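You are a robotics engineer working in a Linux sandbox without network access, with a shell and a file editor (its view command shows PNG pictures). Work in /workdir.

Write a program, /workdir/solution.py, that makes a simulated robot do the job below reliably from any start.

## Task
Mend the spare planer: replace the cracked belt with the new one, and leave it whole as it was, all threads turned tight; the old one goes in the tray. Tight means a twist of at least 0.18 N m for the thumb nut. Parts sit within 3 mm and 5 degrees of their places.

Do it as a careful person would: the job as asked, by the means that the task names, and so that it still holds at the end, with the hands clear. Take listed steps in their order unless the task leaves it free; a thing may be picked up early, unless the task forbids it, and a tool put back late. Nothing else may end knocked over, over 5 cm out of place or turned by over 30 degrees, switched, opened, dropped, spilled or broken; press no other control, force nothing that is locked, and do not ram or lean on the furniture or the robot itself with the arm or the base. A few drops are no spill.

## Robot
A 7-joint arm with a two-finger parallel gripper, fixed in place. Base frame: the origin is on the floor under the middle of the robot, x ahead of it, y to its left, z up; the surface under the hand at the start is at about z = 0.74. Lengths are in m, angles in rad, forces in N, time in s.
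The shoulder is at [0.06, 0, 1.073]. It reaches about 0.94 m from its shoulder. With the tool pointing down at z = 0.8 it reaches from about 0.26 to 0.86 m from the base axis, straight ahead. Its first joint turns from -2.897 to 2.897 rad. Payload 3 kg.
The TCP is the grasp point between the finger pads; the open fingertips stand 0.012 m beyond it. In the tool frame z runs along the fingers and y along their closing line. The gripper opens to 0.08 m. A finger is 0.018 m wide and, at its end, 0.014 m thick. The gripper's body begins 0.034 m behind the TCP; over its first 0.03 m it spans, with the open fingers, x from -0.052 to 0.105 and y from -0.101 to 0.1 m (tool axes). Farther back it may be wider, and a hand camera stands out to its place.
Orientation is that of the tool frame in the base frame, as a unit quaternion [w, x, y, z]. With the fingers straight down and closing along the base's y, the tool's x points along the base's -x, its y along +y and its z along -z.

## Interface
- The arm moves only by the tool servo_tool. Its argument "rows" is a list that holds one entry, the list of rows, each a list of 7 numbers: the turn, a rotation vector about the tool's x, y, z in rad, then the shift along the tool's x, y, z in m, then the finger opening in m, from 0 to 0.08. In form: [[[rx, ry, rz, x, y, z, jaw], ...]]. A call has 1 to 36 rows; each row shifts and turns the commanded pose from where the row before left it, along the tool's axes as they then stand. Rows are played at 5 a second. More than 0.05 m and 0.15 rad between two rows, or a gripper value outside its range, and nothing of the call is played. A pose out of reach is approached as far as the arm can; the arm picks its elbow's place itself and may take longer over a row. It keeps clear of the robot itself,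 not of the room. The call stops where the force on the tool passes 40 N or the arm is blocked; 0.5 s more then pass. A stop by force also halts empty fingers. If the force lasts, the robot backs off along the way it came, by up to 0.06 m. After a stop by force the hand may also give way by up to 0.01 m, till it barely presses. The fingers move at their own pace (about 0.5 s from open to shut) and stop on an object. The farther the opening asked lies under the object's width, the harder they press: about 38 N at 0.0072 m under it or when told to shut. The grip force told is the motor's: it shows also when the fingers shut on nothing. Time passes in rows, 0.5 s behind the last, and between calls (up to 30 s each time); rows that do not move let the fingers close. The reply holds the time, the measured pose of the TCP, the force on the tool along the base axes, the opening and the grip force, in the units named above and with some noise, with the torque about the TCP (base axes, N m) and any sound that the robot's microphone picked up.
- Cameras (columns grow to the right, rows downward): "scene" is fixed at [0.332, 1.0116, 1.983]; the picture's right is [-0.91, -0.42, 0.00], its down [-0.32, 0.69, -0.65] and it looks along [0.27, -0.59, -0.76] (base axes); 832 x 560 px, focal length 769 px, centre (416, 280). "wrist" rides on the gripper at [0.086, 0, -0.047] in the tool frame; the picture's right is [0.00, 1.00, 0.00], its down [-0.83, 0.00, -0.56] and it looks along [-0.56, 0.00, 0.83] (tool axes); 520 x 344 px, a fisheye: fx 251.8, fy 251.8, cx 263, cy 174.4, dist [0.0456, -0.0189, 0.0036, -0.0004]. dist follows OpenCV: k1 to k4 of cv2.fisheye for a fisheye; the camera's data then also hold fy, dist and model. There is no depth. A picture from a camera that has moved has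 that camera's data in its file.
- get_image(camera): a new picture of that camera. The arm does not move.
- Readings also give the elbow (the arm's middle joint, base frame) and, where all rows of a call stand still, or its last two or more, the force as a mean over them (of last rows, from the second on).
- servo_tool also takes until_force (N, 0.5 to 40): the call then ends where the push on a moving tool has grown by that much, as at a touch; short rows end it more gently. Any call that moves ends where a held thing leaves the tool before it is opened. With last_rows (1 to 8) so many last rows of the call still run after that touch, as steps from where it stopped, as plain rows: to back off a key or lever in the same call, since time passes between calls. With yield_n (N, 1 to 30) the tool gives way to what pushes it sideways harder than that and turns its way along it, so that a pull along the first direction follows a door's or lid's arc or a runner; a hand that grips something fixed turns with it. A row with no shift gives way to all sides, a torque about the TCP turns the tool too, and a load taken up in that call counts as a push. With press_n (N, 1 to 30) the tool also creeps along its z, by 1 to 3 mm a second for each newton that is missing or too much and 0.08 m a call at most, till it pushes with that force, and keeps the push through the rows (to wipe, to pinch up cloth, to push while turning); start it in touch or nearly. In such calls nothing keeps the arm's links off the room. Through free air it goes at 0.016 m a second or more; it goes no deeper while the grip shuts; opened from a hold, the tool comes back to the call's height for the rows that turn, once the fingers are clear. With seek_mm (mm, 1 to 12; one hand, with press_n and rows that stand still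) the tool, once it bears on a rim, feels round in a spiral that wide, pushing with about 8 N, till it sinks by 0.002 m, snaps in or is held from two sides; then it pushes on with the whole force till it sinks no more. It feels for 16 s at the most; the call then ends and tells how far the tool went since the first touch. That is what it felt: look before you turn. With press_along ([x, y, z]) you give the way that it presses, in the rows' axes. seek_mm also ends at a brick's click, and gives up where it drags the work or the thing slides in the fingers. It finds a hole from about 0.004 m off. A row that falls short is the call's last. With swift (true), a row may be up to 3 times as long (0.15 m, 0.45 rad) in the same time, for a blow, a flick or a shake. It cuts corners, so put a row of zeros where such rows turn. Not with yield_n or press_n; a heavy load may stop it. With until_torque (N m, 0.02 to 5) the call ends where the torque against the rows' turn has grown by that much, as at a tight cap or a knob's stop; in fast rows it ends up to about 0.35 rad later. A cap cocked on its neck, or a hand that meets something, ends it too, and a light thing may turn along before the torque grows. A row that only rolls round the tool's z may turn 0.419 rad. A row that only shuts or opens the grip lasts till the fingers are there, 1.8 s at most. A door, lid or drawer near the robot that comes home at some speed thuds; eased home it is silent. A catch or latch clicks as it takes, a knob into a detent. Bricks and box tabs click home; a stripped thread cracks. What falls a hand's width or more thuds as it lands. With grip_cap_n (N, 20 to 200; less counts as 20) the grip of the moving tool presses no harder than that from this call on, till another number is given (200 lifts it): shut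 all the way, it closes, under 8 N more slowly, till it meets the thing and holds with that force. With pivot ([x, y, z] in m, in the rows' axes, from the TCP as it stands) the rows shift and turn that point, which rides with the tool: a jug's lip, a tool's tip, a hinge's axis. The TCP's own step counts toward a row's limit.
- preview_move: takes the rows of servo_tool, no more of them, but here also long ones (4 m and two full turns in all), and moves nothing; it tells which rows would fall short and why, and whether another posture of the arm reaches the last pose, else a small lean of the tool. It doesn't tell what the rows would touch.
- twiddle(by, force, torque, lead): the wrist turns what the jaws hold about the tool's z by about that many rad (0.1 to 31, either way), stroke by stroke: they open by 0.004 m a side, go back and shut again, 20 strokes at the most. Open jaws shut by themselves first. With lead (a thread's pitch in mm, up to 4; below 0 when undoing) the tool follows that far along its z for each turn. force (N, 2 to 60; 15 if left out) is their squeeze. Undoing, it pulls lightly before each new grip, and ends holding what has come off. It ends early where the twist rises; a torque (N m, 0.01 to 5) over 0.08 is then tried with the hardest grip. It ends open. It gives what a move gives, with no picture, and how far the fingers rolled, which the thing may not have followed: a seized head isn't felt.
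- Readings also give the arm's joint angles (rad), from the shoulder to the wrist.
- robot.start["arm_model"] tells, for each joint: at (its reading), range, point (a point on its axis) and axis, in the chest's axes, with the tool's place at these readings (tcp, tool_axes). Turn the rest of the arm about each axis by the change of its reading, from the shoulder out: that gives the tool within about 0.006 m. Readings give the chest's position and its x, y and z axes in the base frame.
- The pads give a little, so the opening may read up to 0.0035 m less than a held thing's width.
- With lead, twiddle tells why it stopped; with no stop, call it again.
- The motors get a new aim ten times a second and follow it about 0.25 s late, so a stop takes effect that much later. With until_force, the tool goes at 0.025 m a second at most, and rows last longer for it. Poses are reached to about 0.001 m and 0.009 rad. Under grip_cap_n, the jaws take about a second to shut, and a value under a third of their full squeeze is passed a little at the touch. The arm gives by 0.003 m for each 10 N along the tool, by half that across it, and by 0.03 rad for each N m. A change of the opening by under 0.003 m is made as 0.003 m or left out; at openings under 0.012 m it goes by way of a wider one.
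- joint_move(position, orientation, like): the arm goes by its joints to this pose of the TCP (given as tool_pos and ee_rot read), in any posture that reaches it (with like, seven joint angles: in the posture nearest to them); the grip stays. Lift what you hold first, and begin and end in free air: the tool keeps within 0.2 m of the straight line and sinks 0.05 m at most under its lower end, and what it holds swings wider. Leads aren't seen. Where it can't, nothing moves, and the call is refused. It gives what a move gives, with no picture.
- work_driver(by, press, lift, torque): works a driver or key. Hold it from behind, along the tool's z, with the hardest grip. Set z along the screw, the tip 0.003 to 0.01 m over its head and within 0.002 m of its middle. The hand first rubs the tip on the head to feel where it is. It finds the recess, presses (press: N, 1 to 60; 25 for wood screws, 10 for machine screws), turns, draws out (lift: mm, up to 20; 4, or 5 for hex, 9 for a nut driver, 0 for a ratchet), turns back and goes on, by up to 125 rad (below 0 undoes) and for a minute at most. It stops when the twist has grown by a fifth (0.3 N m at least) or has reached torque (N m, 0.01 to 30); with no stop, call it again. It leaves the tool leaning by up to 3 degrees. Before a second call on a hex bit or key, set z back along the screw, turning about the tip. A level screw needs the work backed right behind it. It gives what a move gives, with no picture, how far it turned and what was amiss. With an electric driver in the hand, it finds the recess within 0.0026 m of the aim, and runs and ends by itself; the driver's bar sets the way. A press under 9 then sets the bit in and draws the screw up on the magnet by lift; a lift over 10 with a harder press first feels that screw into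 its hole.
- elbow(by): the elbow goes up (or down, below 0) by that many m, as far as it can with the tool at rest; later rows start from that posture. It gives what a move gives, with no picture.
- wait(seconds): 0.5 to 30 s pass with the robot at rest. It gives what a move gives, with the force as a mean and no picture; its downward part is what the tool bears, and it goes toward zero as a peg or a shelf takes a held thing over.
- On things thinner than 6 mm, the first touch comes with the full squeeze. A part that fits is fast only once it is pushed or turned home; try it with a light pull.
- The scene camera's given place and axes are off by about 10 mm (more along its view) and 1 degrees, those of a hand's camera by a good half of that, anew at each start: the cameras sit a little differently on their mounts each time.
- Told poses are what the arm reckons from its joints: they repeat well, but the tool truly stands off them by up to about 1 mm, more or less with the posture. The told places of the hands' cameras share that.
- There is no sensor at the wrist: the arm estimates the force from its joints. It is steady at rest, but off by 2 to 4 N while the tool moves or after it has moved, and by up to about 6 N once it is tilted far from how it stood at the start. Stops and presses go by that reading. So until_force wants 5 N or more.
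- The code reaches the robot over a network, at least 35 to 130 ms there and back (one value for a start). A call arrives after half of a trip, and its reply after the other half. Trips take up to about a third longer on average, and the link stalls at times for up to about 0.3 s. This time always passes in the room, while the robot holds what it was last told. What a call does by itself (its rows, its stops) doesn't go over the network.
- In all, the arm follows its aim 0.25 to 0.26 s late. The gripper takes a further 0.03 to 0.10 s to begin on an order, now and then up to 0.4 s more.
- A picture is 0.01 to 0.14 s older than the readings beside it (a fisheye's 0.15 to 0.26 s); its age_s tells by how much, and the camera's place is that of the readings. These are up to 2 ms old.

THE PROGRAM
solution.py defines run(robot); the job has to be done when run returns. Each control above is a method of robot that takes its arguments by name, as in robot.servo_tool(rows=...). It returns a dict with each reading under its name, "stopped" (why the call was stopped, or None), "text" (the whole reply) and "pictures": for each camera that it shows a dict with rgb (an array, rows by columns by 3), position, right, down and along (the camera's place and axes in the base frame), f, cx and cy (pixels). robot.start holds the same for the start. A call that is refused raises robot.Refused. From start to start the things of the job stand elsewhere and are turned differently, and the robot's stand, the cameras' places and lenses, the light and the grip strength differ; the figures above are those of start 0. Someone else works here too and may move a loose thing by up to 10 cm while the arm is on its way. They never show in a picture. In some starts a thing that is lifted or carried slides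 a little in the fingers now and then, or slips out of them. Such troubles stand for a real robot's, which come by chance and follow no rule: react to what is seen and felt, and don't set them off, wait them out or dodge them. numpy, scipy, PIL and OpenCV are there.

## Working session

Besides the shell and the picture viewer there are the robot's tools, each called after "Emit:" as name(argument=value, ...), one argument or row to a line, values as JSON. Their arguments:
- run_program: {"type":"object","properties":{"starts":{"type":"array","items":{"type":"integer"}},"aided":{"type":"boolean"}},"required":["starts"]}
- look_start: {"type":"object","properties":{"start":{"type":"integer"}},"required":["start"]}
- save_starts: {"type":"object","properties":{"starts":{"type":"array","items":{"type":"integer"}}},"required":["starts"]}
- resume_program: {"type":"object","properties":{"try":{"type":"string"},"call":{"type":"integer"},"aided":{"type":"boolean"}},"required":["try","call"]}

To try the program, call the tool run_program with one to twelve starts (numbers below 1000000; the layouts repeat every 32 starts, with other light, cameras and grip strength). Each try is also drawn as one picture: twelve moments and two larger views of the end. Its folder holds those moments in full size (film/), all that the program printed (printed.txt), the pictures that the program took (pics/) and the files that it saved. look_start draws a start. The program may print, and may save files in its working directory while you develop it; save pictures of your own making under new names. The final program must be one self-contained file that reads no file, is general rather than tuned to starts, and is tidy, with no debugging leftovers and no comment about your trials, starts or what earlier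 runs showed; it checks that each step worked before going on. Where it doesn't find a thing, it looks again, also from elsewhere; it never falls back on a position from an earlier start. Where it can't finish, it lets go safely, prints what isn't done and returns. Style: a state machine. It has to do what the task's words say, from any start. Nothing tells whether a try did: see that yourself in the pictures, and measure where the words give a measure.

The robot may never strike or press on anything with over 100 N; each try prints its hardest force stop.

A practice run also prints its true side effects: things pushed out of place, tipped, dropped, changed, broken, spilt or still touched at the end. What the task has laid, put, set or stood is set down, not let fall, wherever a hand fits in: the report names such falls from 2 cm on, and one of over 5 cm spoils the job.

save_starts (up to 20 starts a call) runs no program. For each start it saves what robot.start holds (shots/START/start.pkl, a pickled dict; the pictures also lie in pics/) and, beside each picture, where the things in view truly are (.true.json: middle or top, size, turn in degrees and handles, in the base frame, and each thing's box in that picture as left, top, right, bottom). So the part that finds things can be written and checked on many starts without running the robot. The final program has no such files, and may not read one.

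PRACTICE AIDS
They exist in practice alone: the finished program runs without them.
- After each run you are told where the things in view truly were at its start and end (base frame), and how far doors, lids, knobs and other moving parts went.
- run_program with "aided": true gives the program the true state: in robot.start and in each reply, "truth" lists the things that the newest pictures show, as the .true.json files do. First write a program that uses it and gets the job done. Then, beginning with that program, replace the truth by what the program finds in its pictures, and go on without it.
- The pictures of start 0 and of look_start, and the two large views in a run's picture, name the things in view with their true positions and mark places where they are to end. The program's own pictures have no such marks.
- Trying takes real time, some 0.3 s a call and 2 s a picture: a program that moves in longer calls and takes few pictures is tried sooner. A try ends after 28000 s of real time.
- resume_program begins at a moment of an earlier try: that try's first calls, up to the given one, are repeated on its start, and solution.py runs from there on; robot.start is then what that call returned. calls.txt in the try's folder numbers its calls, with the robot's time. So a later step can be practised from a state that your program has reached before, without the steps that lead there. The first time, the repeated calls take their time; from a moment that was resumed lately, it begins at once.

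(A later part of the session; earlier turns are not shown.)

```bash
cd /workdir && cat src/c_find.py src/e_parts.py
```

```text
# ------------------------------------------------------------------------------ searching

def plan_view(view, name, centre, z, half, cell):
    """A material's map on a square of the level z, seen from above, and the cells' places."""
    steps = np.arange(-half, half + cell / 2, cell)
    x, y = np.meshgrid(centre[0] + steps, centre[1] + steps)
    points = np.dstack([x, y, np.full_like(x, z)])
    return view.read(view.map(name) * view.map('clear'), view.project(points)), points


def peaks(score, count, spacing):
    """Rows and columns of the highest few places of a score, at least `spacing` cells apart."""
    score = score.copy()
    for _ in range(count):
        row, column = np.unravel_index(score.argmax(), score.shape)
        yield row, column
        cv2.circle(score, (int(column), int(row)), spacing, -9.0, -1)


def rectangle(x0, x1, y0, y1):
    return np.array([[x0, y0, 0], [x1, y0, 0], [x1, y1, 0], [x0, y1, 0]], float)


class Pattern:
    """How a thing looks from above: a figure of its material in a surround of something else.

    Figure and surround are lists of (outline, 1 to add it or 0 to cut it out), at the height `level`.
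    """

    def __init__(self, shape, material, level, figure, surround, cell, yaws, least):
        self.shape, self.material, self.level, self.cell = shape, material, level, cell
        self.figure, self.surround, self.yaws, self.least = figure, surround, np.radians(yaws), least
        self.size = max(np.linalg.norm(outline, axis=1).max() for outline, _ in figure + surround)

    def kernel(self, yaw):
        half = int(self.size / self.cell) + 2
        layers = []
        for outlines in (self.figure, self.surround):
            layer = np.zeros((2 * half + 1,) * 2, np.uint8)
            for outline, value in outlines:
                corners = place(frame(yaw=yaw), outline)[:, :2] / self.cell + half
                cv2.fillPoly(layer, [(corners * 16).round().astype(np.int32)], 255 * value, cv2.LINE_8, 4)
            layers.append(layer.astype(np.float32) / layer.sum())
        return layers[0] - layers[1]

    def search(self, view, centre, z, radius, yaw=0.0, count=3):
        """Sightings (merit, pose, support) of the thing standing on the level z, best first."""
        image, points = plan_view(view, self.material, centre, z + self.level, radius + self.size, self.cell)
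        scores = np.array([cv2.filter2D(image, -1, self.kernel(yaw + turn), borderType=cv2.BORDER_CONSTANT)
                           for turn in self.yaws])
        best = scores.max(0) * (np.linalg.norm(points[..., :2] - centre[:2], axis=2) < radius)
        sightings = []
        for row, column in peaks(best, count, round(0.02 / self.cell)):
            if best[row, column] < self.least:
                break
            guess = frame([*points[row, column, :2], z], yaw + self.yaws[scores[:, row, column].argmax()])
            pose, backed = fit([view], self.shape, guess, FLAT, (7, 5, 3, 3, 2, 2))
            sightings.append((backed * np.sqrt(best[row, column]), pose, backed))
        return sorted(sightings, key=lambda sighting: -sighting[0])


NUT_PATTERN = Pattern(NUT, 'brass', 0.010, [(circle(0.012)[0], 1)], [(circle(0.028)[0], 1), (circle(0.019)[0], 0)],
                      0.0015, [0], 0.4)
TRAY_PATTERN = Pattern(TRAY, 'grey', 0.015, [(rectangle(-0.085, 0.085, -0.06, 0.06), 1)],
                       [(rectangle(-0.12, 0.12, -0.095, 0.095), 1), (rectangle(-0.097, 0.097, -0.072, 0.072), 0)],
                       0.004, range(-90, 90, 5), 0.4)
CARD_PATTERN = Pattern(CARD, 'white', 0.0, [(rectangle(0.002, 0.025, -0.2, 0.2), 1)],
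                       [(rectangle(-0.03, 0.012, -0.26, 0.26), 1), (rectangle(-0.004, 0.02, -0.22, 0.22), 0)],
                       0.005, range(-45, 46, 3), 0.25)


def housing_places(view, count=2):
    """Where a picture shows large patches of the planer's colour within the arm's reach."""
    cell = 0.01
    image, points = plan_view(view, 'housing', (0, 0), PLATE_Z - 0.02, 1.05, cell)
    score = cv2.GaussianBlur(image, (0, 0), 0.05 / cell)
    score *= np.abs(np.hypot(points[..., 0], points[..., 1]) - 0.68) < 0.35
    return [(score[at], points[at]) for at in peaks(score, count, round(0.25 / cell)) if score[at] > 0.04]


def find_drive(view, centre, radius=0.2):
    """The pose of the belt cover with the nut on it, and the support for it."""
    best = None, 0.0
    for _, nut, _ in NUT_PATTERN.search(view, centre, PLATE_Z + NUT_SEAT, radius, count=4):
        turns = [(0, 0, 0, 0, 0, yaw) for yaw in np.radians(np.arange(0, 360, 10))]
        pose, _ = fit_around([view], CLOSED_DRIVE, lifted(nut, PLATE_Z), turns, LEVEL, (7, 5, 5, 3))
        found = fit_around([view], CLOSED_DRIVE, pose, turns[::18], LEVEL, (10, 7, 5, 3, 3, 2))
        best = max(best, found, key=lambda pair: pair[1])
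    return best


def calibrate_on_drive(views, drive):
    """The drive's pose and the camera's mount, from views of the closed drive; the first three are far ones.

    The far views give a first shift of the camera, with which all edges are then fitted.
    """
    sightings = [(view, *find_drive(view, drive[:3, 3], 0.06)) for view in views[:3]]
    sightings = [(view, pose) for view, pose, backed in sightings if backed > 0.5]
    mount = views[0].mount
    if len(sightings) > 1:
        slopes = np.vstack([np.c_[X, Y, -view.camera[:3, :3]] for view, _ in sightings])
        x, y, *shift = np.linalg.lstsq(slopes, np.concatenate([pose[:3, 3] - PLATE_Z * Z for _, pose in sightings]))[0]
        drive, mount = frame([x, y, PLATE_Z], yaw_of(drive)), mount @ frame(shift)
    for view in views:
        view.mount = mount
    return calibrate(views, CLOSED_DRIVE, drive, mount, (24, 20, 16, 12, 8, 5, 3, 2, 2))


class Volume:
    """How much each cell of the space over the table looks like a material in three views at once.

    What lies inside the blocks belongs to them, as the planer's brass-coloured trigger does.
    """

    CELL = 0.003

    def __init__(self, views, material, centre, radius, blocks):
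        half = max(radius, 0.11)
        self.low, high = np.r_[centre[:2] - half, TABLE_Z], np.r_[centre[:2] + half, PLATE_Z + 0.08]
        self.points = np.stack(np.meshgrid(*map(np.arange, self.low, high, [self.CELL] * 3), indexing='ij'), -1)
        rows = self.points.reshape(len(self.points), -1, 3)
        likes = np.sort([view.read(view.map(material) * view.map('clear'), view.project(rows)) for view in views], 0)
        columns = self.points[:, :, 0].reshape(-1, 3)
        floor = bedrock(blocks, columns, 0.002)
        ceiling = (ground(blocks, columns, 0.05) + 0.06) * (np.linalg.norm((columns - centre)[:, :2], axis=1) < radius)
        heights = self.points[..., 2]
        floor, ceiling = (level.reshape(*heights.shape[:2], 1) for level in (floor, ceiling))
        self.values = (0.7 * likes[0] + 0.3 * likes[1]).reshape(heights.shape) * (heights >= floor)
        self.likely = heights < ceiling

    def score(self, part, turns, places):
        """How well poses of a part's middle put its figure on the material and its surround off it."""
        means = []
        for points in (part.figure, part.surround):
            cells = ((points - part.middle) @ turns.swapaxes(-1, -2) + places[..., None, :] - self.low) / self.CELL
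            inside = np.clip((cells + 0.5).astype(np.int32), 0, np.array(self.values.shape) - 1)
            means.append((self.values[tuple(np.moveaxis(inside, -1, 0))].mean(-1), cells[..., 2].min(-1)))
        (figure, lowest), (surround, _) = means
        return figure - surround - ramp(-lowest, 0.7, 3)

    def guesses(self, part, count=16, tries=40000):
        """Poses of a part that fit well: random ones, bettered by ever smaller changes."""
        random = np.random.default_rng(0)
        stands_out = np.maximum(self.values - ndimage.uniform_filter(self.values, (15, 15, 1)), 1e-4) * self.likely
        odds = stands_out.ravel().astype(float) ** 2
        seeds = random.choice(self.points.reshape(-1, 3), tries, p=odds / odds.sum())
        ways_to_lie = random.choice([(9, 0.02, 0.02), (9, 0.15, 0.4), (9, 0.15, 2), (9, 0.6, 0.6)], tries)
        turns = Rotation.from_euler('ZYX', random.normal(size=(tries, 3)) * ways_to_lie + part.roll * Z).as_matrix()
        places = seeds - np.einsum('nij,nj->ni', turns, random.choice(part.figure, tries) - part.middle)
        scores = self.score(part, turns, places)
        for keep, step in zip((500, 400, 300, 200, 150, 100, 80, 60), (6, 5, 4, 3, 3, 2, 2, 1)):
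            best = unlike(scores, turns, places)[:keep]
            noise = random.normal(size=(len(best), 40, 6)) * step * [0.001, 0.001, 0.001, 0.05, 0.02, 0.02]
            noise[:, 0] = 0
            spins = Rotation.from_rotvec(noise[..., 3:].reshape(-1, 3)).as_matrix().reshape(-1, 40, 3, 3)
            turns, places = turns[best, None] @ spins, places[best, None] + noise[..., :3]
            scores = self.score(part, turns, places)
            pick = np.arange(len(best)), scores.argmax(1)
            turns, places, scores = turns[pick], places[pick], scores[pick]
        chosen = []
        for k in unlike(scores, turns, places):
            if scores[k] > 0.06 and (np.linalg.norm(places[chosen] - places[k], axis=1) < 0.03).sum() < 4:
                chosen.append(k)
        return [frame(places[k], turn=turns[k]) @ frame(-part.middle) for k in chosen[:count]]


def unlike(scores, turns, places):
    """Indices of the best pose in each cell of place and tilt, best first."""
    order = np.argsort(-scores)
    cells = np.c_[places / 0.02, 3 * turns[:, :, 2] * np.sign(turns[:, 2:, 2])].round()[order]
    return order[np.sort(np.unique(cells, axis=0, return_index=True)[1])]


NUDGES = np.random.default_rng(0).normal(size=(12, 6)) * [0.004, 0.004, 0.004, 0.35, 0.12, 0.1]


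def find_part(views, part, around, radius, blocks):
    """The pose in which the views show a part, however it lies, and the support for it.

    The last three views are searched; all of them judge.
    """
    def judged(guess, step):
        """Merit, support and pose of a fit that begins at the guess, changed by the step."""
        middle = guess @ frame(part.middle)
        pose = align(views, part.shape, middle @ twist(step) @ frame(-part.middle), (0.01,) * 3 + (0.2,) * 3,
                     (7, 5, 3, 2), about=middle)
        figure, centre = place(pose, part.figure), place(pose, part.middle)
        if (figure[:, 2] < bedrock(blocks, figure) - 0.003).mean() > 0.25:
            return -np.inf, 0.0, pose
        hits, counts = np.array([tally(view, part.shape, pose) for view in views]).T
        hits *= 0.35 + 0.65 * ramp(volume.score(part, pose[:3, :3], centre), 0.05, 0.22)
        gap = abs(place(pose, part.points)[:, 2].min() - ground(blocks, centre[None])[0])
        afloat = ramp(gap, 0.0015, 0.004) * (gap < 0.008)
        shares = np.sort(hits / np.maximum(counts, 20))[len(views) // 3:]
        return hits.sum() - 0.4 * counts.sum() - 8 * len(views) * afloat, shares.mean(), pose

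    def bettered(found):
        for steps in (part.look_alikes, NUDGES, part.look_alikes):
            found = max([found] + [judged(found[2], step) for step in steps], key=merit)
        return found

    def merit(sighting):
        return sighting[0]

    volume, leaders = Volume(views[-3:], part.material, around, radius, blocks), []
    for found in sorted((judged(guess, np.zeros(6)) for guess in volume.guesses(part)), key=merit, reverse=True):
        if found[1] > 0.25 and all(apart(found[2], other[2])[0] > 0.03 for other in leaders):
            leaders.append(found)
    _, backed, pose = max(map(bettered, leaders[:2]), key=merit, default=(0, 0.0, None))
    return pose, backed


# ------------------------------------------------------------------------------ the parts

PITCHES = np.radians([0, -9, 9, -17, 17, -25, 25, -32, 32, 41, 49])     # over 0 the camera rises
ASKEW = np.radians(4)   # a part that lies more askew in the hand is not fitted so


class Grasp(NamedTuple):
    """A line across a part: the fingers come `opening` apart, go `bite` beyond it and shut to within `width`."""
    cost: float
    at: tuple
    across: np.ndarray
    opening: float
    width: tuple
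    bite: float


class Hold(NamedTuple):
    """A way to come at a part as it lies: the tool's frame on the part, and the way `down` to it.

    `grip` is the part's frame in the tool's once the fingers have shut to within `width`.
    A hold without them is a hook: the fingers do not shut but slide the part along the table.
    """
    cost: float
    tool: np.ndarray
    opening: float
    down: np.ndarray = -Z
    width: tuple = None
    grip: np.ndarray = None


def resting(pose, points, level):
    """The pose, raised or lowered until the lowest of the points lies at the level."""
    return shifted(pose, (level - points[:, 2].min()) * Z)


def pitched(at, yaw, pitch):
    return pointing(at, yaw) @ twist([0, 0, 0, 0, pitch, 0])


class Part:
    """A loose part and where it is known to be.  Each kind of part tells, in its own frame:

    how it looks: `shape`, `material`, points of its `figure` and of its `surround`, and the turns
    about its `middle` after which it looks nearly the same (`look_alikes`);
    how it is held: `grasps`, by what `setbacks` steeply pitched fingers may stay short of one, the most
    that they may `squeeze`, and how it may `slide` in them;
    how it is fitted: its `seat` over the plate, the `fall` over which it is felt down to it, how high over
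    it it may stay (`play`), and the least and greatest x and z of the TCP for that (`good_holds`).
    """

    middle = np.array([-0.003, 0, 0.006])
    look_alikes = np.pi * np.eye(6)[3:]
    roll = 0.0
    setbacks, squeeze = (), 200
    slide = (0.01, 0, 0.01, 0, 0.15, 0.05)
    held_mask = 'clear'

    def __init__(self, name, fitted):
        self.name = name
        self.fitted = fitted    # it sits on the drive
        self.pose = None        # where it was last seen to lie
        self.lost = False       # it may have left that place
        self.hold = None        # how it was taken
        self.grip = None        # its frame in the tool's, while it is held
        self.misses = []        # tool frames at which the hand has failed to take it
        self.slides = 0         # how often it has been slid along the table

    @property
    def centre(self):
        return place(self.pose, self.middle)

    @property
    def lowest(self):
        return place(self.pose, self.points)[:, 2].min()

    @property
    def footprint(self):
        """A level frame under the part."""
        return frame([*self.pose[:2, 3], self.lowest], yaw_of(self.pose))

    def block(self):
        points = place(inverse(self.footprint) @ self.pose, self.points)
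        low, high = points.min(0), points.max(0)
        return Block(self.footprint, low[0], high[0], low[1], high[1], self.lowest + high[2], rough=True)

    def put_at(self, pose, level):
        """Take the part to lie in the pose, or flat on the level if it nearly does."""
        up = np.copysign(1, pose[2, 2])
        flat = frame(place(pose, self.middle), yaw_of(pose)) @ frame(turn=np.diag([1, up, up])) @ frame(-self.middle)
        flat = resting(flat, place(flat, self.points), level)
        self.pose = flat if np.abs(place(flat - pose, self.points)[:, 2]).max() < 0.003 else pose
        self.lost = False

    def holds(self):
        """The ways to take the part as it lies."""
        holds = [hold for grasp, side in product(self.grasps, (1, -1)) for hold in self.holds_on(grasp, side)]
        return holds + (self.hooks() if self.lowest < TABLE_Z + 0.001 and abs(self.pose[2, 2]) > 0.999 else [])

    def holds_on(self, grasp, side):
        """Holds on one grasp; those from which the part is soonest set upright cost least.

        The hand pitches about the grasp's line.  Where that line is steep, the hand
        follows it with some slack, and the shutting fingers turn the part by the rest.
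        """
        points, centre = place(self.pose, self.points), place(self.pose, grasp.at)
        across = side * self.pose[:3, :3] @ grasp.across
        roll, down = np.arcsin(np.clip(across[2], -1, 1)), unit(across * across[2] - Z)
        axes = np.c_[np.cross(across, down), across, down]
        square = np.arctan2(*(-self.pose[:3, 2] @ axes)[::2])
        stances = [(pitch, 0.0) for pitch in [*PITCHES] + [square] * int(0.02 < abs(square) < 0.7)]
        stances += product(PITCHES[-2:], self.setbacks)
        slacks = [slack for slack in (0, 0.2, 0.45) if 0 <= abs(roll) - slack < 0.65]
        depth = max(points[:, 2].max() - centre[2] - 0.013, 0)
        for (pitch, setback), slack in product(stances, slacks):
            turn = np.copysign(slack, roll) * axes[:, 0]
            way = turned(frame(centre, turn=axes), centre, turn)
            tips = 0.012 * np.cos(pitch) + 0.009 * abs(np.sin(pitch))
            tool = way @ twist([-setback, 0, grasp.bite + 0.4 * setback - tips, 0, pitch, 0])
            too_low = points[:, 2].min() + 0.002 - finger_points(tool, grasp.opening)[:, 2].min()
            tool = shifted(tool, -np.clip(too_low, 0, 0.004) * way[:3, 2])
            x, _, z = place(inverse(tool), points).T
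            if ((z > -0.031) | (np.abs(x - 0.028) > 0.086)).all():
                grip = inverse(turned(tool, centre, -turn)) @ self.pose
                askew = lean_of(inverse(grip))
                cost = (grasp.cost + 1.5 * (askew > ASKEW) + 3 * askew + 8 * max(askew - 0.56, 0)
                        + lean_of(tool) + 4 * slack + 40 * depth + 250 * setback)
                yield Hold(cost, inverse(self.pose) @ tool, grasp.opening, way[:3, 2], grasp.width, grip)

    def hooks(self):
        """Ways to hook the part as it lies flat on the table."""
        return []

    def bearings(self):
        """Places, in the base frame, at which fingertips can bear on the part."""
        points = place(self.pose, self.points)
        crest = points[points[:, 2] > points[:, 2].max() - 0.004]
        return crest[::len(crest) // 6 + 1] - 0.0025 * Z

    def drags(self):
        """Ways to set the shut fingers on or in a part that lies low, so as to slide it."""
        if self.lowest > TABLE_Z + 0.02:
            return
        for point, yaw, pitch in product(self.bearings(), np.radians(range(0, 360, 15)), PITCHES):
            tool = pitched(point, yaw, pitch)
            tips = finger_points(tool, 0.0)
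            tool = inverse(self.pose) @ shifted(tool, point - tips[tips[:, 2] < tips[:, 2].min() + 0.001].mean(0))
            x, y, z = place(inverse(tool), self.figure).T
            if not ((np.abs(x) < 0.012) & (np.abs(y) < 0.017) & (z < 0.009)).any():
                yield Hold(1 + 2 * abs(pitch), tool, 0.0)

    def is_on(self, seat):
        """Whether the part lies in its seat."""
        step = untwist(inverse(seat) @ self.pose)
        return np.hypot(*step[:2]) < 0.0028 and -0.0025 < step[2] < self.play and np.linalg.norm(step[3:]) < 0.05

    def is_held_well(self):
        """Whether the part lies so in the hand that it can be put on the drive."""
        tool = inverse(self.grip)
        low, high = self.good_holds
        return bool((low < tool[:3:2, 3]).all() and (tool[:3:2, 3] < high).all() and lean_of(tool) < ASKEW)


class Belt(Part):
    """A belt is pinched by its wall, which leaves it round."""

    points = at_heights(oval(0.0206, 0.008), 0, 0.012)
    figure = at_heights(oval(0.019, 0.012), 0.003, 0.009)
    surround = np.vstack([at_heights(oval(radius, 0.016), 0.006) for radius in (0.028, 0.01)])
    look_alikes = Part.look_alikes[2:]
    seat, fall, play = BELT_SEAT, 0.02, 0.0021
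    PINCH_AT = 0.018        # here the inner finger fits between the stud's boss and the small pulley
    THICKNESS, WIDTH = (0.0007, 0.009), (0.007, 0.016)
    good_holds = (PINCH_AT - 0.0035, 0.011), (PINCH_AT + 0.0035, 0.019)

    def __init__(self, name, fitted, shape, material):
        super().__init__(name, fitted)
        self.shape, self.material = shape, material
        taper = np.arcsin(0.003 / HALF_SPAN)
        self.grasps = []
        for side, x in product((-1, 1), (self.PINCH_AT, 0.03, 0.0, -0.018, -0.034)):
            wall, across = (x, side * (0.0161 - x * np.tan(taper)), 0.006), heading(np.pi / 2 - side * taper)
            self.grasps += [Grasp(1.5 * (x != self.PINCH_AT), wall, across, 0.014, self.THICKNESS, 0.0035),
                            Grasp(2.0 + 20 * abs(x), wall, Z, 0.035, self.WIDTH, 0.008)]
        self.grasps.append(Grasp(2.5, (-HALF_SPAN - 0.018, 0, 0.006), X, 0.018, self.THICKNESS, 0.0035))

    def put_at(self, pose, level):
        """Both faces of a belt are alike: the upper one counts as its top."""
        super().put_at(pose if pose[2, 2] > 0 else pose @ twist([0, 0, 0.012, np.pi, 0, 0]), level)

    def holds_on(self, grasp, side):
        """A finger gets into the belt only through its open face."""
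        return [hold for hold in super().holds_on(grasp, side)
                if grasp.across[2] or hold.down @ self.pose[:3, 2] < -0.6]

    def bearings(self):
        if self.pose[2, 2] < 0.99:
            return super().bearings()
        return place(self.pose, [(x, 0, 0.004) for x in (-0.036, -0.015, 0.005, 0.025)])

    def hooks(self):
        """One finger of the wide open hand inside the belt, and the other outside."""
        def inside(points):
            along = np.clip(points[:, 0], -HALF_SPAN, HALF_SPAN)
            return 0.0146 - 0.003 * along / HALF_SPAN - np.hypot(points[:, 0] - along, points[:, 1])

        finger = np.array([(x, y, z) for x in (-0.009, 0.009) for y in (0.04, 0.054) for z in (0.004, 0.012)])
        hooks = []
        for x, yaw, side, pitch in product((-0.038, -0.02, 0.0, 0.02), np.radians(range(0, 360, 15)), (-1, 1), PITCHES):
            near, far = finger * [1, side, 1], finger * [1, -side, 1]
            tool = pitched(x * X, yaw, pitch) @ frame(-near.mean(0))
            play = inside(place(tool, near)).min()
            if play > 0.002 and inside(place(tool, far)).max() < -0.008:
                cost = 0.6 + 1.5 * self.slides + 2 * abs(pitch) + 0.001 / play
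                hooks.append(Hold(cost, resting(tool, finger_points(tool, 0.08), 0.004), 0.08))
        return hooks


class StandingBelt(Belt):
    """The look of a dark belt that stands on its wall: its inside is dark too, so only its outline shows."""

    surround = np.vstack([at_heights(oval(0.028, 0.016), 0.006), at_heights(oval(0.019, 0.016), -0.012, 0.024)])
    roll = np.pi / 2


class Cover(Part):
    shape, material = COVER, 'black'
    middle = np.array([-0.003, 0, 0.0125])
    points = at_heights(oval(0.0265, 0.01), 0, 0.025)
    figure = at_heights(oval(0.022, 0.016), 0.003, 0.021)
    surround = at_heights(oval(0.033, 0.012), 0.012)
    squeeze = 22
    seat, fall, play = 0.0, 0.028, 0.0012
    good_holds = (-0.012, 0.017), (0.012, 0.031)
    grasps = ([Grasp(cost, (x, 0, 0.0125), Y, 0.068, (0.037, 0.056), 0.0055)
               for cost, x in ((0, -0.003), (0.6, 0.02), (0.6, -0.025), (0.7, 0.038), (0.7, -0.04))]
              + [Grasp(2.0, (x, y, 0.0125), Z, 0.045, (0.019, 0.029), 0.005)
                 for x in (-0.03, 0.0, 0.03) for y in (-0.018, 0.018)])

    def bearings(self):
        """The fingers bear on the cover's top, or stand in it where it lies upside down."""
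        if abs(self.pose[2, 2]) < 0.99:
            return super().bearings()
        return place(self.pose, [(x, 0, 0.0225 if self.pose[2, 2] > 0 else 0.017) for x in (-0.038, 0.0, 0.033)])


class Nut(Part):
    shape, material = NUT, 'brass'
    middle = np.array([0, 0, 0.0095])
    points = np.vstack([at_heights(circle(0.0127, 0.006), 0.004, 0.015), circle(0.006, 0.006)[0]])
    figure = at_heights(circle(0.0095, 0.008), 0.006, 0.013)
    surround = at_heights(circle(0.018, 0.01), 0.0095)
    look_alikes = [np.r_[0, 0, 0, tilt * heading(yaw)] for tilt, count in ((0.6, 6), (1.57, 8), (2.5, 6), (np.pi, 1))
                   for yaw in np.arange(count) * 2 * np.pi / count]
    setbacks = (0.004, 0.007, 0.01, 0.013)      # so it is had from the foot of the cradle's wall
    slide, held_mask = (0, 0, 0.01, 0, 0.15, 0), 'lens'
    seat, fall, play = NUT_SEAT, 0.018, THREAD + 0.0025
    good_holds = (-0.012, 0.013), (0.012, 0.02)

    @property
    def grasps(self):
        """Across the rim or the faces; a nut that stands on its rim can also be taken aslant."""
        slants = np.radians([30, 60, 120, 150] if abs(self.pose[2, 2]) < 0.3 else [])
        return ([Grasp(0, (0, 0, 0.0095), heading(yaw), 0.045, (0.02, 0.028), 0.0065)
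                 for yaw in np.radians(range(0, 180, 30))]
                + [Grasp(3.0, (0, 0, 0.008), Z, 0.035, (0.008, 0.018), 0.0065)]
                + [Grasp(25.0, (0, 0, 0.009), np.cos(slant) * X + np.sin(slant) * Z, 0.045, (0.008, 0.028), 0.0065)
                   for slant in slants])

    def put_at(self, pose, level):
        """The nut is round: its x is taken to lie level."""
        axis = pose[:3, 2]
        across = unit(np.cross(Z, axis) + 1e-6 * X)
        super().put_at(frame(pose[:3, 3], turn=np.c_[across, np.cross(axis, across), axis]), level)

    def is_on(self, seat):
        """Whether the nut is on its stud, however far it is turned."""
        x, y, z = self.pose[:3, 3] - seat[:3, 3]
        return np.hypot(x, y) < 0.003 and -0.004 < z < self.play and tilt_of(self.pose) < 0.25
```

```bash
cd /workdir && sed -n 1,400p src/f_job.py
```

```text
# ------------------------------------------------------------------------------ the work at the bench

HOVER = 0.06            # the hand looks from this far over a hold
NEAR = 0.028            # and feels its way from this far
GENTLE = 20             # N with which the fingers first meet a part
TOPPLING = 0.35         # a part that is let go at a greater tilt may come to lie anyhow
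CREDIBLE = 0.4          # the least support for a part that is seen where it is expected,
LIKELY = 0.56           # for one that is searched for,
CERTAIN = 0.64          # and for ending the search there

# Views of the drive: the tool's yaw against the pulleys' line, and its place over the cover's top.
CALIBRATION_VIEWS = [(-90, 0, 0.03, 0.17), (-180, -0.01, 0, 0.14), (0, 0, 0.02, 0.14), (75, 0, 0.02, 0.07),
                     (0, 0.02, 0, 0.05), (-90, -0.06, -0.02, 0.07), (-90, 0.06, 0, 0.07), (-180, -0.02, 0, 0.05)]
CHECK_VIEWS = [(-180, -0.02, 0, 0.06), (-90, 0, 0, 0.06), (0, 0.02, 0, 0.06)]

# Places in the cradle's frame (x away from the robot, y to its left) that the camera searches from.
LOOKOUTS = [(0.02, 0.28), (-0.18, 0.0), (0.0, -0.3), (0.04, 0.0), (-0.2, 0.26), (-0.2, -0.26),
            (0.18, -0.2), (0.18, 0.14), (-0.06, 0.5), (-0.06, -0.52)]
TRAY_LOOKOUTS = [(0.0, -0.3), (-0.12, -0.35), (0.1, -0.4), (-0.03, 0.3)]
CARD_LOOKOUTS = [(0.0, 0.3), (0.03, 0.42), (-0.08, 0.22)]


class Bench:
    """What the robot knows of the work place, and its skills there."""

    def __init__(self, robot):
        self.robot, self.arm = robot, Arm(robot)
        self.nut, self.cover = Nut('thumb nut', True), Cover('belt cover', True)
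        self.old_belt = Belt('cracked belt', True, OLD_BELT, 'streak')
        self.new_belt = Belt('new belt', False, NEW_BELT, 'yellow')
        self.parts = (self.nut, self.cover, self.old_belt, self.new_belt)
        self.held = None
        self.drive = self.tray = self.card = self.table_view = None

    # -- the room

    @property
    def cradle(self):
        return lifted(self.drive, TABLE_Z) @ frame(yaw=-DRIVE_SKEW)

    def seat(self, part):
        return shifted(self.drive, part.seat * Z)

    def fixtures(self):
        """Blocks for all that stands on the table and for the parts that sit on the drive."""
        if self.drive is None:
            return []
        blocks = [Block(self.cradle, -0.057, 0.155, -0.184, 0.151, 0.755),                  # board
                  Block(self.cradle, -0.055, 0.015, -0.18, 0.145, 0.825, rough=True),       # walls
                  Block(self.cradle, 0.1, 0.15, -0.075, -0.025, 0.86, rough=True),          # rest of the handle
                  Block(self.cradle, -0.04, 0.138, -0.165, 0.129, PLATE_Z, rough=True)]     # planer
        for x0, x1, radius, top in ((0, 0, 0.007, STUD_TOP), (-HALF_SPAN, -HALF_SPAN, 0.017, PULLEY_TOP),
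                                    (HALF_SPAN, HALF_SPAN, 0.011, PULLEY_TOP),
                                    (-HALF_SPAN, HALF_SPAN, 0.024, NUT_SEAT * self.cover.fitted),
                                    (0, 0, 0.013, (NUT_SEAT + 0.015) * self.nut.fitted)):
            blocks.append(Block(self.drive, x0, x1, 0, 0, PLATE_Z + top, radius))
        if self.tray is not None:
            x, y = TRAY_INSIDE / 2 + 0.0015
            blocks.append(Block(self.tray, -x, x, -y, y, TRAY_FLOOR_Z))
            blocks += [Block(self.tray, *wall, TABLE_Z + TRAY_HEIGHT, 0.003)
                       for wall in ((-x, x, y, y), (-x, x, -y, -y), (x, x, -y, y), (-x, -x, -y, y))]
        if self.card is not None:
            width, height = CARD_SIZE
            blocks.append(Block(self.card, 0, height, -width / 2, width / 2,
                                TABLE_Z + height * np.sin(CARD_LEAN), slope=np.tan(CARD_LEAN)))
        return blocks

    def blocks(self, without=None):
        """The fixtures and the parts that lie about."""
        return self.fixtures() + [part.block() for part in self.parts if part.pose is not None
                                  and not (part.fitted or part.lost or part in (self.held, without))]

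    # -- moving

    def detour(self, start, goal):
        """Stations that take a load between the drive and the cradle's sides over the bare table in front."""
        if start[2, 3] < goal[2, 3]:
            return self.detour(goal, start)[::-1]
        (x, y, _), (x_low, y_low, _) = place(inverse(self.cradle), [start[:3, 3], goal[:3, 3]])
        if x < -0.1 or abs(y) > 0.17 or abs(y_low) < 0.17:
            return []
        lane = [lifted(shifted(start, self.cradle[:3, :3] @ [-0.16 - x, 0.25 * (y_low - y), 0]), goal[2, 3])]
        return lane + [shifted(goal, self.cradle[:3, :3] @ [-0.15 - x_low, 0, 0])] * int(x_low > -0.1)

    def travel(self, goal):
        """Bring the hand to the goal over everything in the way."""
        if self.arm.winding > 0.9:
            self.arm.lift_elbow()
        if self.arm.winding > 1.2 or (self.arm.is_turned_over and self.held is None and lean_of(goal) < STEEP):
            self.arm.unwind()
        stations, load = [self.arm.aim, goal], np.zeros((1, 3))
        if self.held is not None:
            load = place(self.held.grip, self.held.points)
            stations[1:1] = self.detour(*stations)
        distance, angle = apart(self.arm.aim, goal)
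        if distance < 0.015 and angle < 0.1:
            stop = self.arm.move(goal, 0.005)
        else:
            stop = self.arm.follow(way_over(self.blocks(), stations, self.arm.jaw, load))
        if stop:
            raise Trouble('the arm was stopped on its way: ' + stop)

    def choose(self, options, blocks, beside):
        """The best of the options (cost, tool frame, opening, anything) that the arm reaches.

        The hand has to keep clear of the blocks, and its fingers of those `beside`.
        """
        waiting, rated, refused = sorted(options, key=lambda option: -option[0]), [], []
        while (waiting or rated) and len(refused) < 15:
            if waiting and (not rated or waiting[-1][0] < rated[0][0]):
                cost, tool, opening, detail = waiting.pop()
                if reachable(tool):
                    roll = abs(posture(tool)[3] - posture(self.arm.aim)[3])
                    cost += (crowding(blocks, beside, tool, opening) + (0.03 if self.held is None else 0.12) * roll
                             + 0.5 * ramp(stretch(tool), FULL_STRETCH - 0.015, FULL_STRETCH)
                             + 1.5 * ramp(-wrist_bend(tool), 0.3, 0.7))
                    if np.isfinite(cost):
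                        heappush(rated, (cost, len(waiting), tool, detail))
                continue
            _, _, tool, detail = heappop(rated)
            if not any(np.less(apart(tool, other), (0.02, 0.12)).all() for other in refused):
                if self.arm.can_reach(tool):
                    return tool, detail
                refused.append(tool)
        raise Trouble('there is no way for the hand to get there')

    # -- looking

    def look_at(self, point, height, turn=0.0):
        """A view of a point from about this height over it."""
        yaw = azimuth(point) + turn
        tool = drawn_in(pointing(point + height * Z - 0.2 * height * heading(yaw), yaw))
        room = headroom(self.blocks(), np.vstack([body_points(tool), finger_points(tool, self.arm.jaw)]), 0.03)
        self.travel(drawn_in(shifted(tool, max(0.0, 0.02 - room) * Z)))
        return self.arm.look()

    def views_of_drive(self, stations):
        views = []
        for yaw, x, y, z in stations:
            self.travel(drawn_in(self.drive @ pointing([x, y, NUT_SEAT + z], np.radians(yaw))))
            views.append(self.arm.look())
        return views

    def find_planer(self):
        """Find the closed drive, beginning where the scene camera shows the planer's colour."""
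        places = [point for _, point in housing_places(View(self.robot.start['pictures']['scene']))]
        places += [SHOULDER + 0.7 * heading(angle) for angle in np.radians([0, 30, 60, 85, 15, -30, -60, -85])]
        for point in places:
            point = np.r_[point[:2], PLATE_Z]
            for _ in range(2):
                view = self.look_at(point, 0.23)
                table = grid(point[0] - 0.3, point[0] + 0.3, point[1] - 0.3, point[1] + 0.3, TABLE_Z)
                view.gains = self.arm.gains = colour_gains([view], table)
                pose, backed = find_drive(view, point)
                if backed < 0.45:
                    break
                if np.linalg.norm(pose[:2, 3] - point[:2]) < 0.04 and backed > 0.65:
                    self.drive = lifted(pose, PLATE_Z)
                    return
                point = np.r_[pose[:2, 3], PLATE_Z]
        raise Trouble('the planer is not to be seen')

    def calibrate_camera(self):
        """Learn how the hand camera sits on its mount from views round the closed drive."""
        views = self.views_of_drive(CALIBRATION_VIEWS)
        self.arm.gains = colour_gains(views, place(self.cradle, grid(-0.26, -0.14, -0.16, 0.16, 0)))
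        for view in views:
            view.gains, view.maps = self.arm.gains, {}
        drive, mount = calibrate_on_drive(views, self.drive)
        if np.median([support([view], CLOSED_DRIVE, drive) for view in views]) < 0.5:
            raise Trouble('the views of the drive do not agree')
        self.drive, self.arm.mount = drive, mount

    def lookouts(self, spots):
        return [place(self.cradle, [*spot, 0]) for spot in spots]

    def find_card(self):
        """The card only stands in the way: where no view shows one, there is none to keep clear of."""
        for point in self.lookouts(CARD_LOOKOUTS):
            sightings = CARD_PATTERN.search(self.look_at(point, 0.28), place(self.cradle, [0.19, 0.34, 0]),
                                            TABLE_Z, 0.2, yaw_of(self.cradle), count=6)
            if sightings and sightings[0][2] > 0.5:
                self.card = sightings[0][1]
                return

    def find_tray(self):
        points = self.lookouts(TRAY_LOOKOUTS)
        for point in points if self.tray is None else [self.tray[:3, 3]] + points:
            sightings = TRAY_PATTERN.search(self.look_at(point, 0.25), point, TABLE_Z, 0.2, yaw_of(self.cradle))
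            if sightings and sightings[0][2] > 0.5:
                self.tray = sightings[0][1]
                return
        raise Trouble('the tray is not to be seen')

    def review_drive(self, views):
        """Bring the drive's pose up to date."""
        shape = OPEN_DRIVE if not self.cover.fitted else CLOSED_DRIVE if self.nut.fitted else COVER
        pose, backed = fit(views, shape, self.drive)
        if backed < 0.35:
            raise Trouble('the drive is not where it was')
        self.drive = pose

    def views_round(self, point, height):
        """Views of a point from three sides."""
        turns = np.radians([-75, 0, 75]) * (1 if posture(self.arm.aim)[3] < azimuth(point) else -1)
        return [self.look_at(point, height, turn) for turn in turns]

    def search_round(self, part, point):
        """The pose of a part near a point, seen from afar and then from close by, and the support for it."""
        fixtures = self.fixtures()
        point = np.r_[point[:2], ground(fixtures, point[None])[0]]
        views = self.views_round(point, 0.2)
        pose, backed = find_part(views, part, point, 0.18, fixtures)
        if backed < CREDIBLE:
            return None, 0.0
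        point = place(pose, part.middle)
        return find_part(views + self.views_round(point, 0.08), part, point, 0.08, fixtures)

    def locate(self, part):
        """Search for a loose part: where it was last, then from all round the cradle."""
        points = self.lookouts(LOOKOUTS)
        if part.pose is not None:
            points = [part.centre] + sorted(points, key=lambda point: np.linalg.norm(point - part.centre))
        part.lost, part.fitted = True, False
        best = None, LIKELY
        for point in points:
            best = max(best, self.search_round(part, point), key=lambda found: found[1])
            if best[1] > CERTAIN:
                break
        if best[0] is None:
            raise Trouble(f'the {part.name} is not to be seen')
        part.put_at(best[0], ground(self.fixtures(), place(best[0], [part.middle]))[0])
        part.fitted = part.is_on(self.seat(part))

    def review(self, part):
        """Look at a part from where the hand is; search for it if it is gone."""
        view = self.arm.look()
        if part.fitted:
            self.review_drive([view])
            part.pose = self.seat(part)
            return
        pose, backed = fit([view], part.shape, part.pose, FLAT, (12, 8, 5, 3, 2, 2), about=part.footprint)
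        if backed > CREDIBLE:
            part.pose = pose
        else:
            self.locate(part)

    def inspect(self, part):
        """See how the held part lies in the fingers, where it can slide and swivel."""
        view = self.arm.look()
        nudges = [np.zeros(6)] + [sign * np.eye(6)[k] * part.slide for sign in (-0.8, 0.8) for k in (0, 2, 4)]
        fits = [fit([view], part.shape, view.tool @ twist(nudge) @ part.grip, part.slide, (14, 10, 6, 4, 3, 2, 2),
                    part.held_mask, view.tool) for nudge in nudges]
        pose, backed = max(fits, key=lambda found: found[1])
        pose, backed = fits[0] if fits[0][1] > backed - 0.1 else (pose, backed)
        if backed > CREDIBLE:
            part.grip = inverse(view.tool) @ pose
        return view

    def is_seated(self, part):
        """Whether views from three sides show the part in its place on the drive."""
        views = self.views_of_drive(CHECK_VIEWS)
        part.pose, backed = fit(views, part.shape, self.seat(part), LEVEL if part is self.nut else LOOSE,
                                (12, 8, 5, 3, 2, 2))
        part.fitted = backed > CREDIBLE and part.is_on(self.seat(part))
        part.lost = not part.fitted
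        if part.fitted:
            self.review_drive(views)
        return part.fitted

    # -- handling

    def best_hold(self, part):
        """The tool frame and the hold with which the part is best taken as it lies, or else dragged."""
        def options(holds):
            for hold in holds:
                tool = part.pose @ hold.tool
                misses = sum(np.less(apart(tool, miss), (0.01, 0.3)).all() for miss in part.misses)
                yield hold.cost + 2 * misses, tool, hold.opening, hold

        blocks = self.blocks(without=part)
        if part.fitted:
            return self.choose(options(hold for hold in part.holds() if hold.cost < 0.5), blocks, [])
        beside = [block for block in blocks if not (block.rough and block.holds(part.centre))]
        try:
            return self.choose(options(part.holds()), blocks, beside)
        except Trouble:
            part.lost = True
            found = self.choose(options(part.drags()), blocks, beside)
            part.lost = False
            return found

    def come_over(self, part):
        """Hover over the best hold of the part until it lies as expected; gives the hold.

        Where it is hidden from there, a search that finds it unmoved does as well.
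        """
        if part.fitted:
            part.pose = self.seat(part)
        elif part.pose is None or part.lost:
            self.locate(part)
        confirmed = False
        for _ in range(5):
            tool, hold = self.best_hold(part)
            hover, centre = drawn_in(shifted(tool, (HOVER - NEAR) * Z - NEAR * hold.down)), part.centre
            self.arm.jaw = hold.opening
            try:
                self.travel(hover)
            except Trouble:
                part.misses.append(tool)
                raise
            if confirmed:
                return hold
            self.review(part)
            if apart(hover, self.arm.aim)[0] > 0.005:
                confirmed = np.linalg.norm(part.centre - centre) < 0.003
            elif np.less(apart(tool, part.pose @ hold.tool), (0.006, 0.06)).all():
                return hold
        raise Trouble(f'the {part.name} does not stay where it is seen')

    def miss(self, part, hold, reason):
        """Give up a hold: open the fingers and go back the way they came."""
        part.misses.append(part.pose @ hold.tool)
        part.lost = not part.fitted
        self.arm.grip(hold.opening)
        self.arm.move(shifted(self.arm.aim, -NEAR * hold.down), 0.01)
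        raise Trouble(f'the fingers {reason} the {part.name}')

    def go_round(self, part, hold):
        """Lower the open fingers round the part."""
        tool = part.pose @ hold.tool
        self.arm.move(shifted(tool, -NEAR * hold.down), 0.01)
        if self.arm.feel_down(tool, 8) > 0.003:
            self.miss(part, hold, 'came down on something at')

    def shut_on(self, part, hold):
        """Shut the fingers, gently at first, and check by their opening that they have the part."""
        for cap in (GENTLE, part.squeeze):
            self.arm.grip(0.0, grip_cap_n=cap)
        if not hold.width[0] < self.arm.opening < hold.width[1]:
            self.miss(part, hold, 'have not got')
        self.held, part.hold, part.grip, part.fitted = part, hold, hold.grip, False
        self.arm.least_opening = hold.width[0]

    def slide(self, part, hold):
        """Draw a hooked part into the open, toward the robot; in the tray, to its middle."""
        part.lost, part.slides = True, part.slides + 1
        blocks, start, points = self.blocks(), self.arm.aim, place(part.pose, part.points)
        finger = min(finger_points(start, hold.opening), key=lambda point: np.linalg.norm(point - part.centre))
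        x, y, _ = place(inverse(self.cradle), finger)

        def cost(aside, shift):
            cramped = [min(crowding(blocks, blocks, tool, hold.opening), 99)
                       + 20 * (headroom(blocks, points + tool[:3, 3] - start[:3, 3], 0.01) < -0.006)
                       for tool in between(start, shifted(start, shift), 0.01, 0.1)]
            return np.mean(cramped) + 3 * abs(abs(y + aside) - 0.29) * (x > -0.06) + abs(aside)

        if self.in_tray(part.centre[None]) > 0:
            shift = (self.tray[:3, 3] - part.centre) * [1, 1, 0]
        else:
            _, shift = min(((aside, self.cradle[:3, :3] @ [min(-0.21 - x, -0.03), aside, 0])
                            for aside in np.arange(-0.15, 0.16, 0.03)), key=lambda way: cost(*way))
        self.arm.move(shifted(start, shift), 0.01, until_force=14)
        part.pose = shifted(part.pose, (self.arm.pose[:3, 3] - start[:3, 3]) * [1, 1, 0])
        self.arm.move(shifted(self.arm.aim, 0.004 * Z - 0.006 * unit(shift)))
        self.arm.rise(HOVER)

    def unscrew(self, hold):
        """Turn the nut off its stud; where the wrist does not tell that it is off, a light pull does."""
        loose = shifted(self.seat(self.nut), THREAD * Z) @ hold.tool
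        for _ in range(7):
            stop, _ = self.arm.twiddle(by=-31, force=20, torque=0.8, lead=-1000 * LEAD)
            if 'come off' not in stop:
                if self.arm.pose[2, 3] < loose[2, 3] + 0.002:
                    continue
                self.arm.move(frame(loose[:3, 3], turn=self.arm.aim[:3, :3]), 0.003)
            self.shut_on(self.nut, hold)
            if not self.arm.move(shifted(self.arm.aim, 0.012 * Z), 0.003, until_force=12):
                return
            self.arm.grip(hold.opening)
            self.held = None
            self.arm.move(frame(loose[:3, 3] - 0.001 * Z, turn=self.arm.aim[:3, :3]), 0.003)
        raise Trouble('the thumb nut does not come off')

    def take(self, part):
        """Grip a part and lift it; one that the hand cannot grip where it lies is first slid into the open."""
        for _ in range(4):
            hold = self.come_over(part)
            self.go_round(part, hold)
            if hold.width is None:
                self.slide(part, hold)
                continue
            if part is self.nut and part.fitted:
                self.unscrew(hold)
            else:
                self.shut_on(part, hold)
            self.arm.rise(0.02, 0.004)
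            self.arm.rise(0.015)
```

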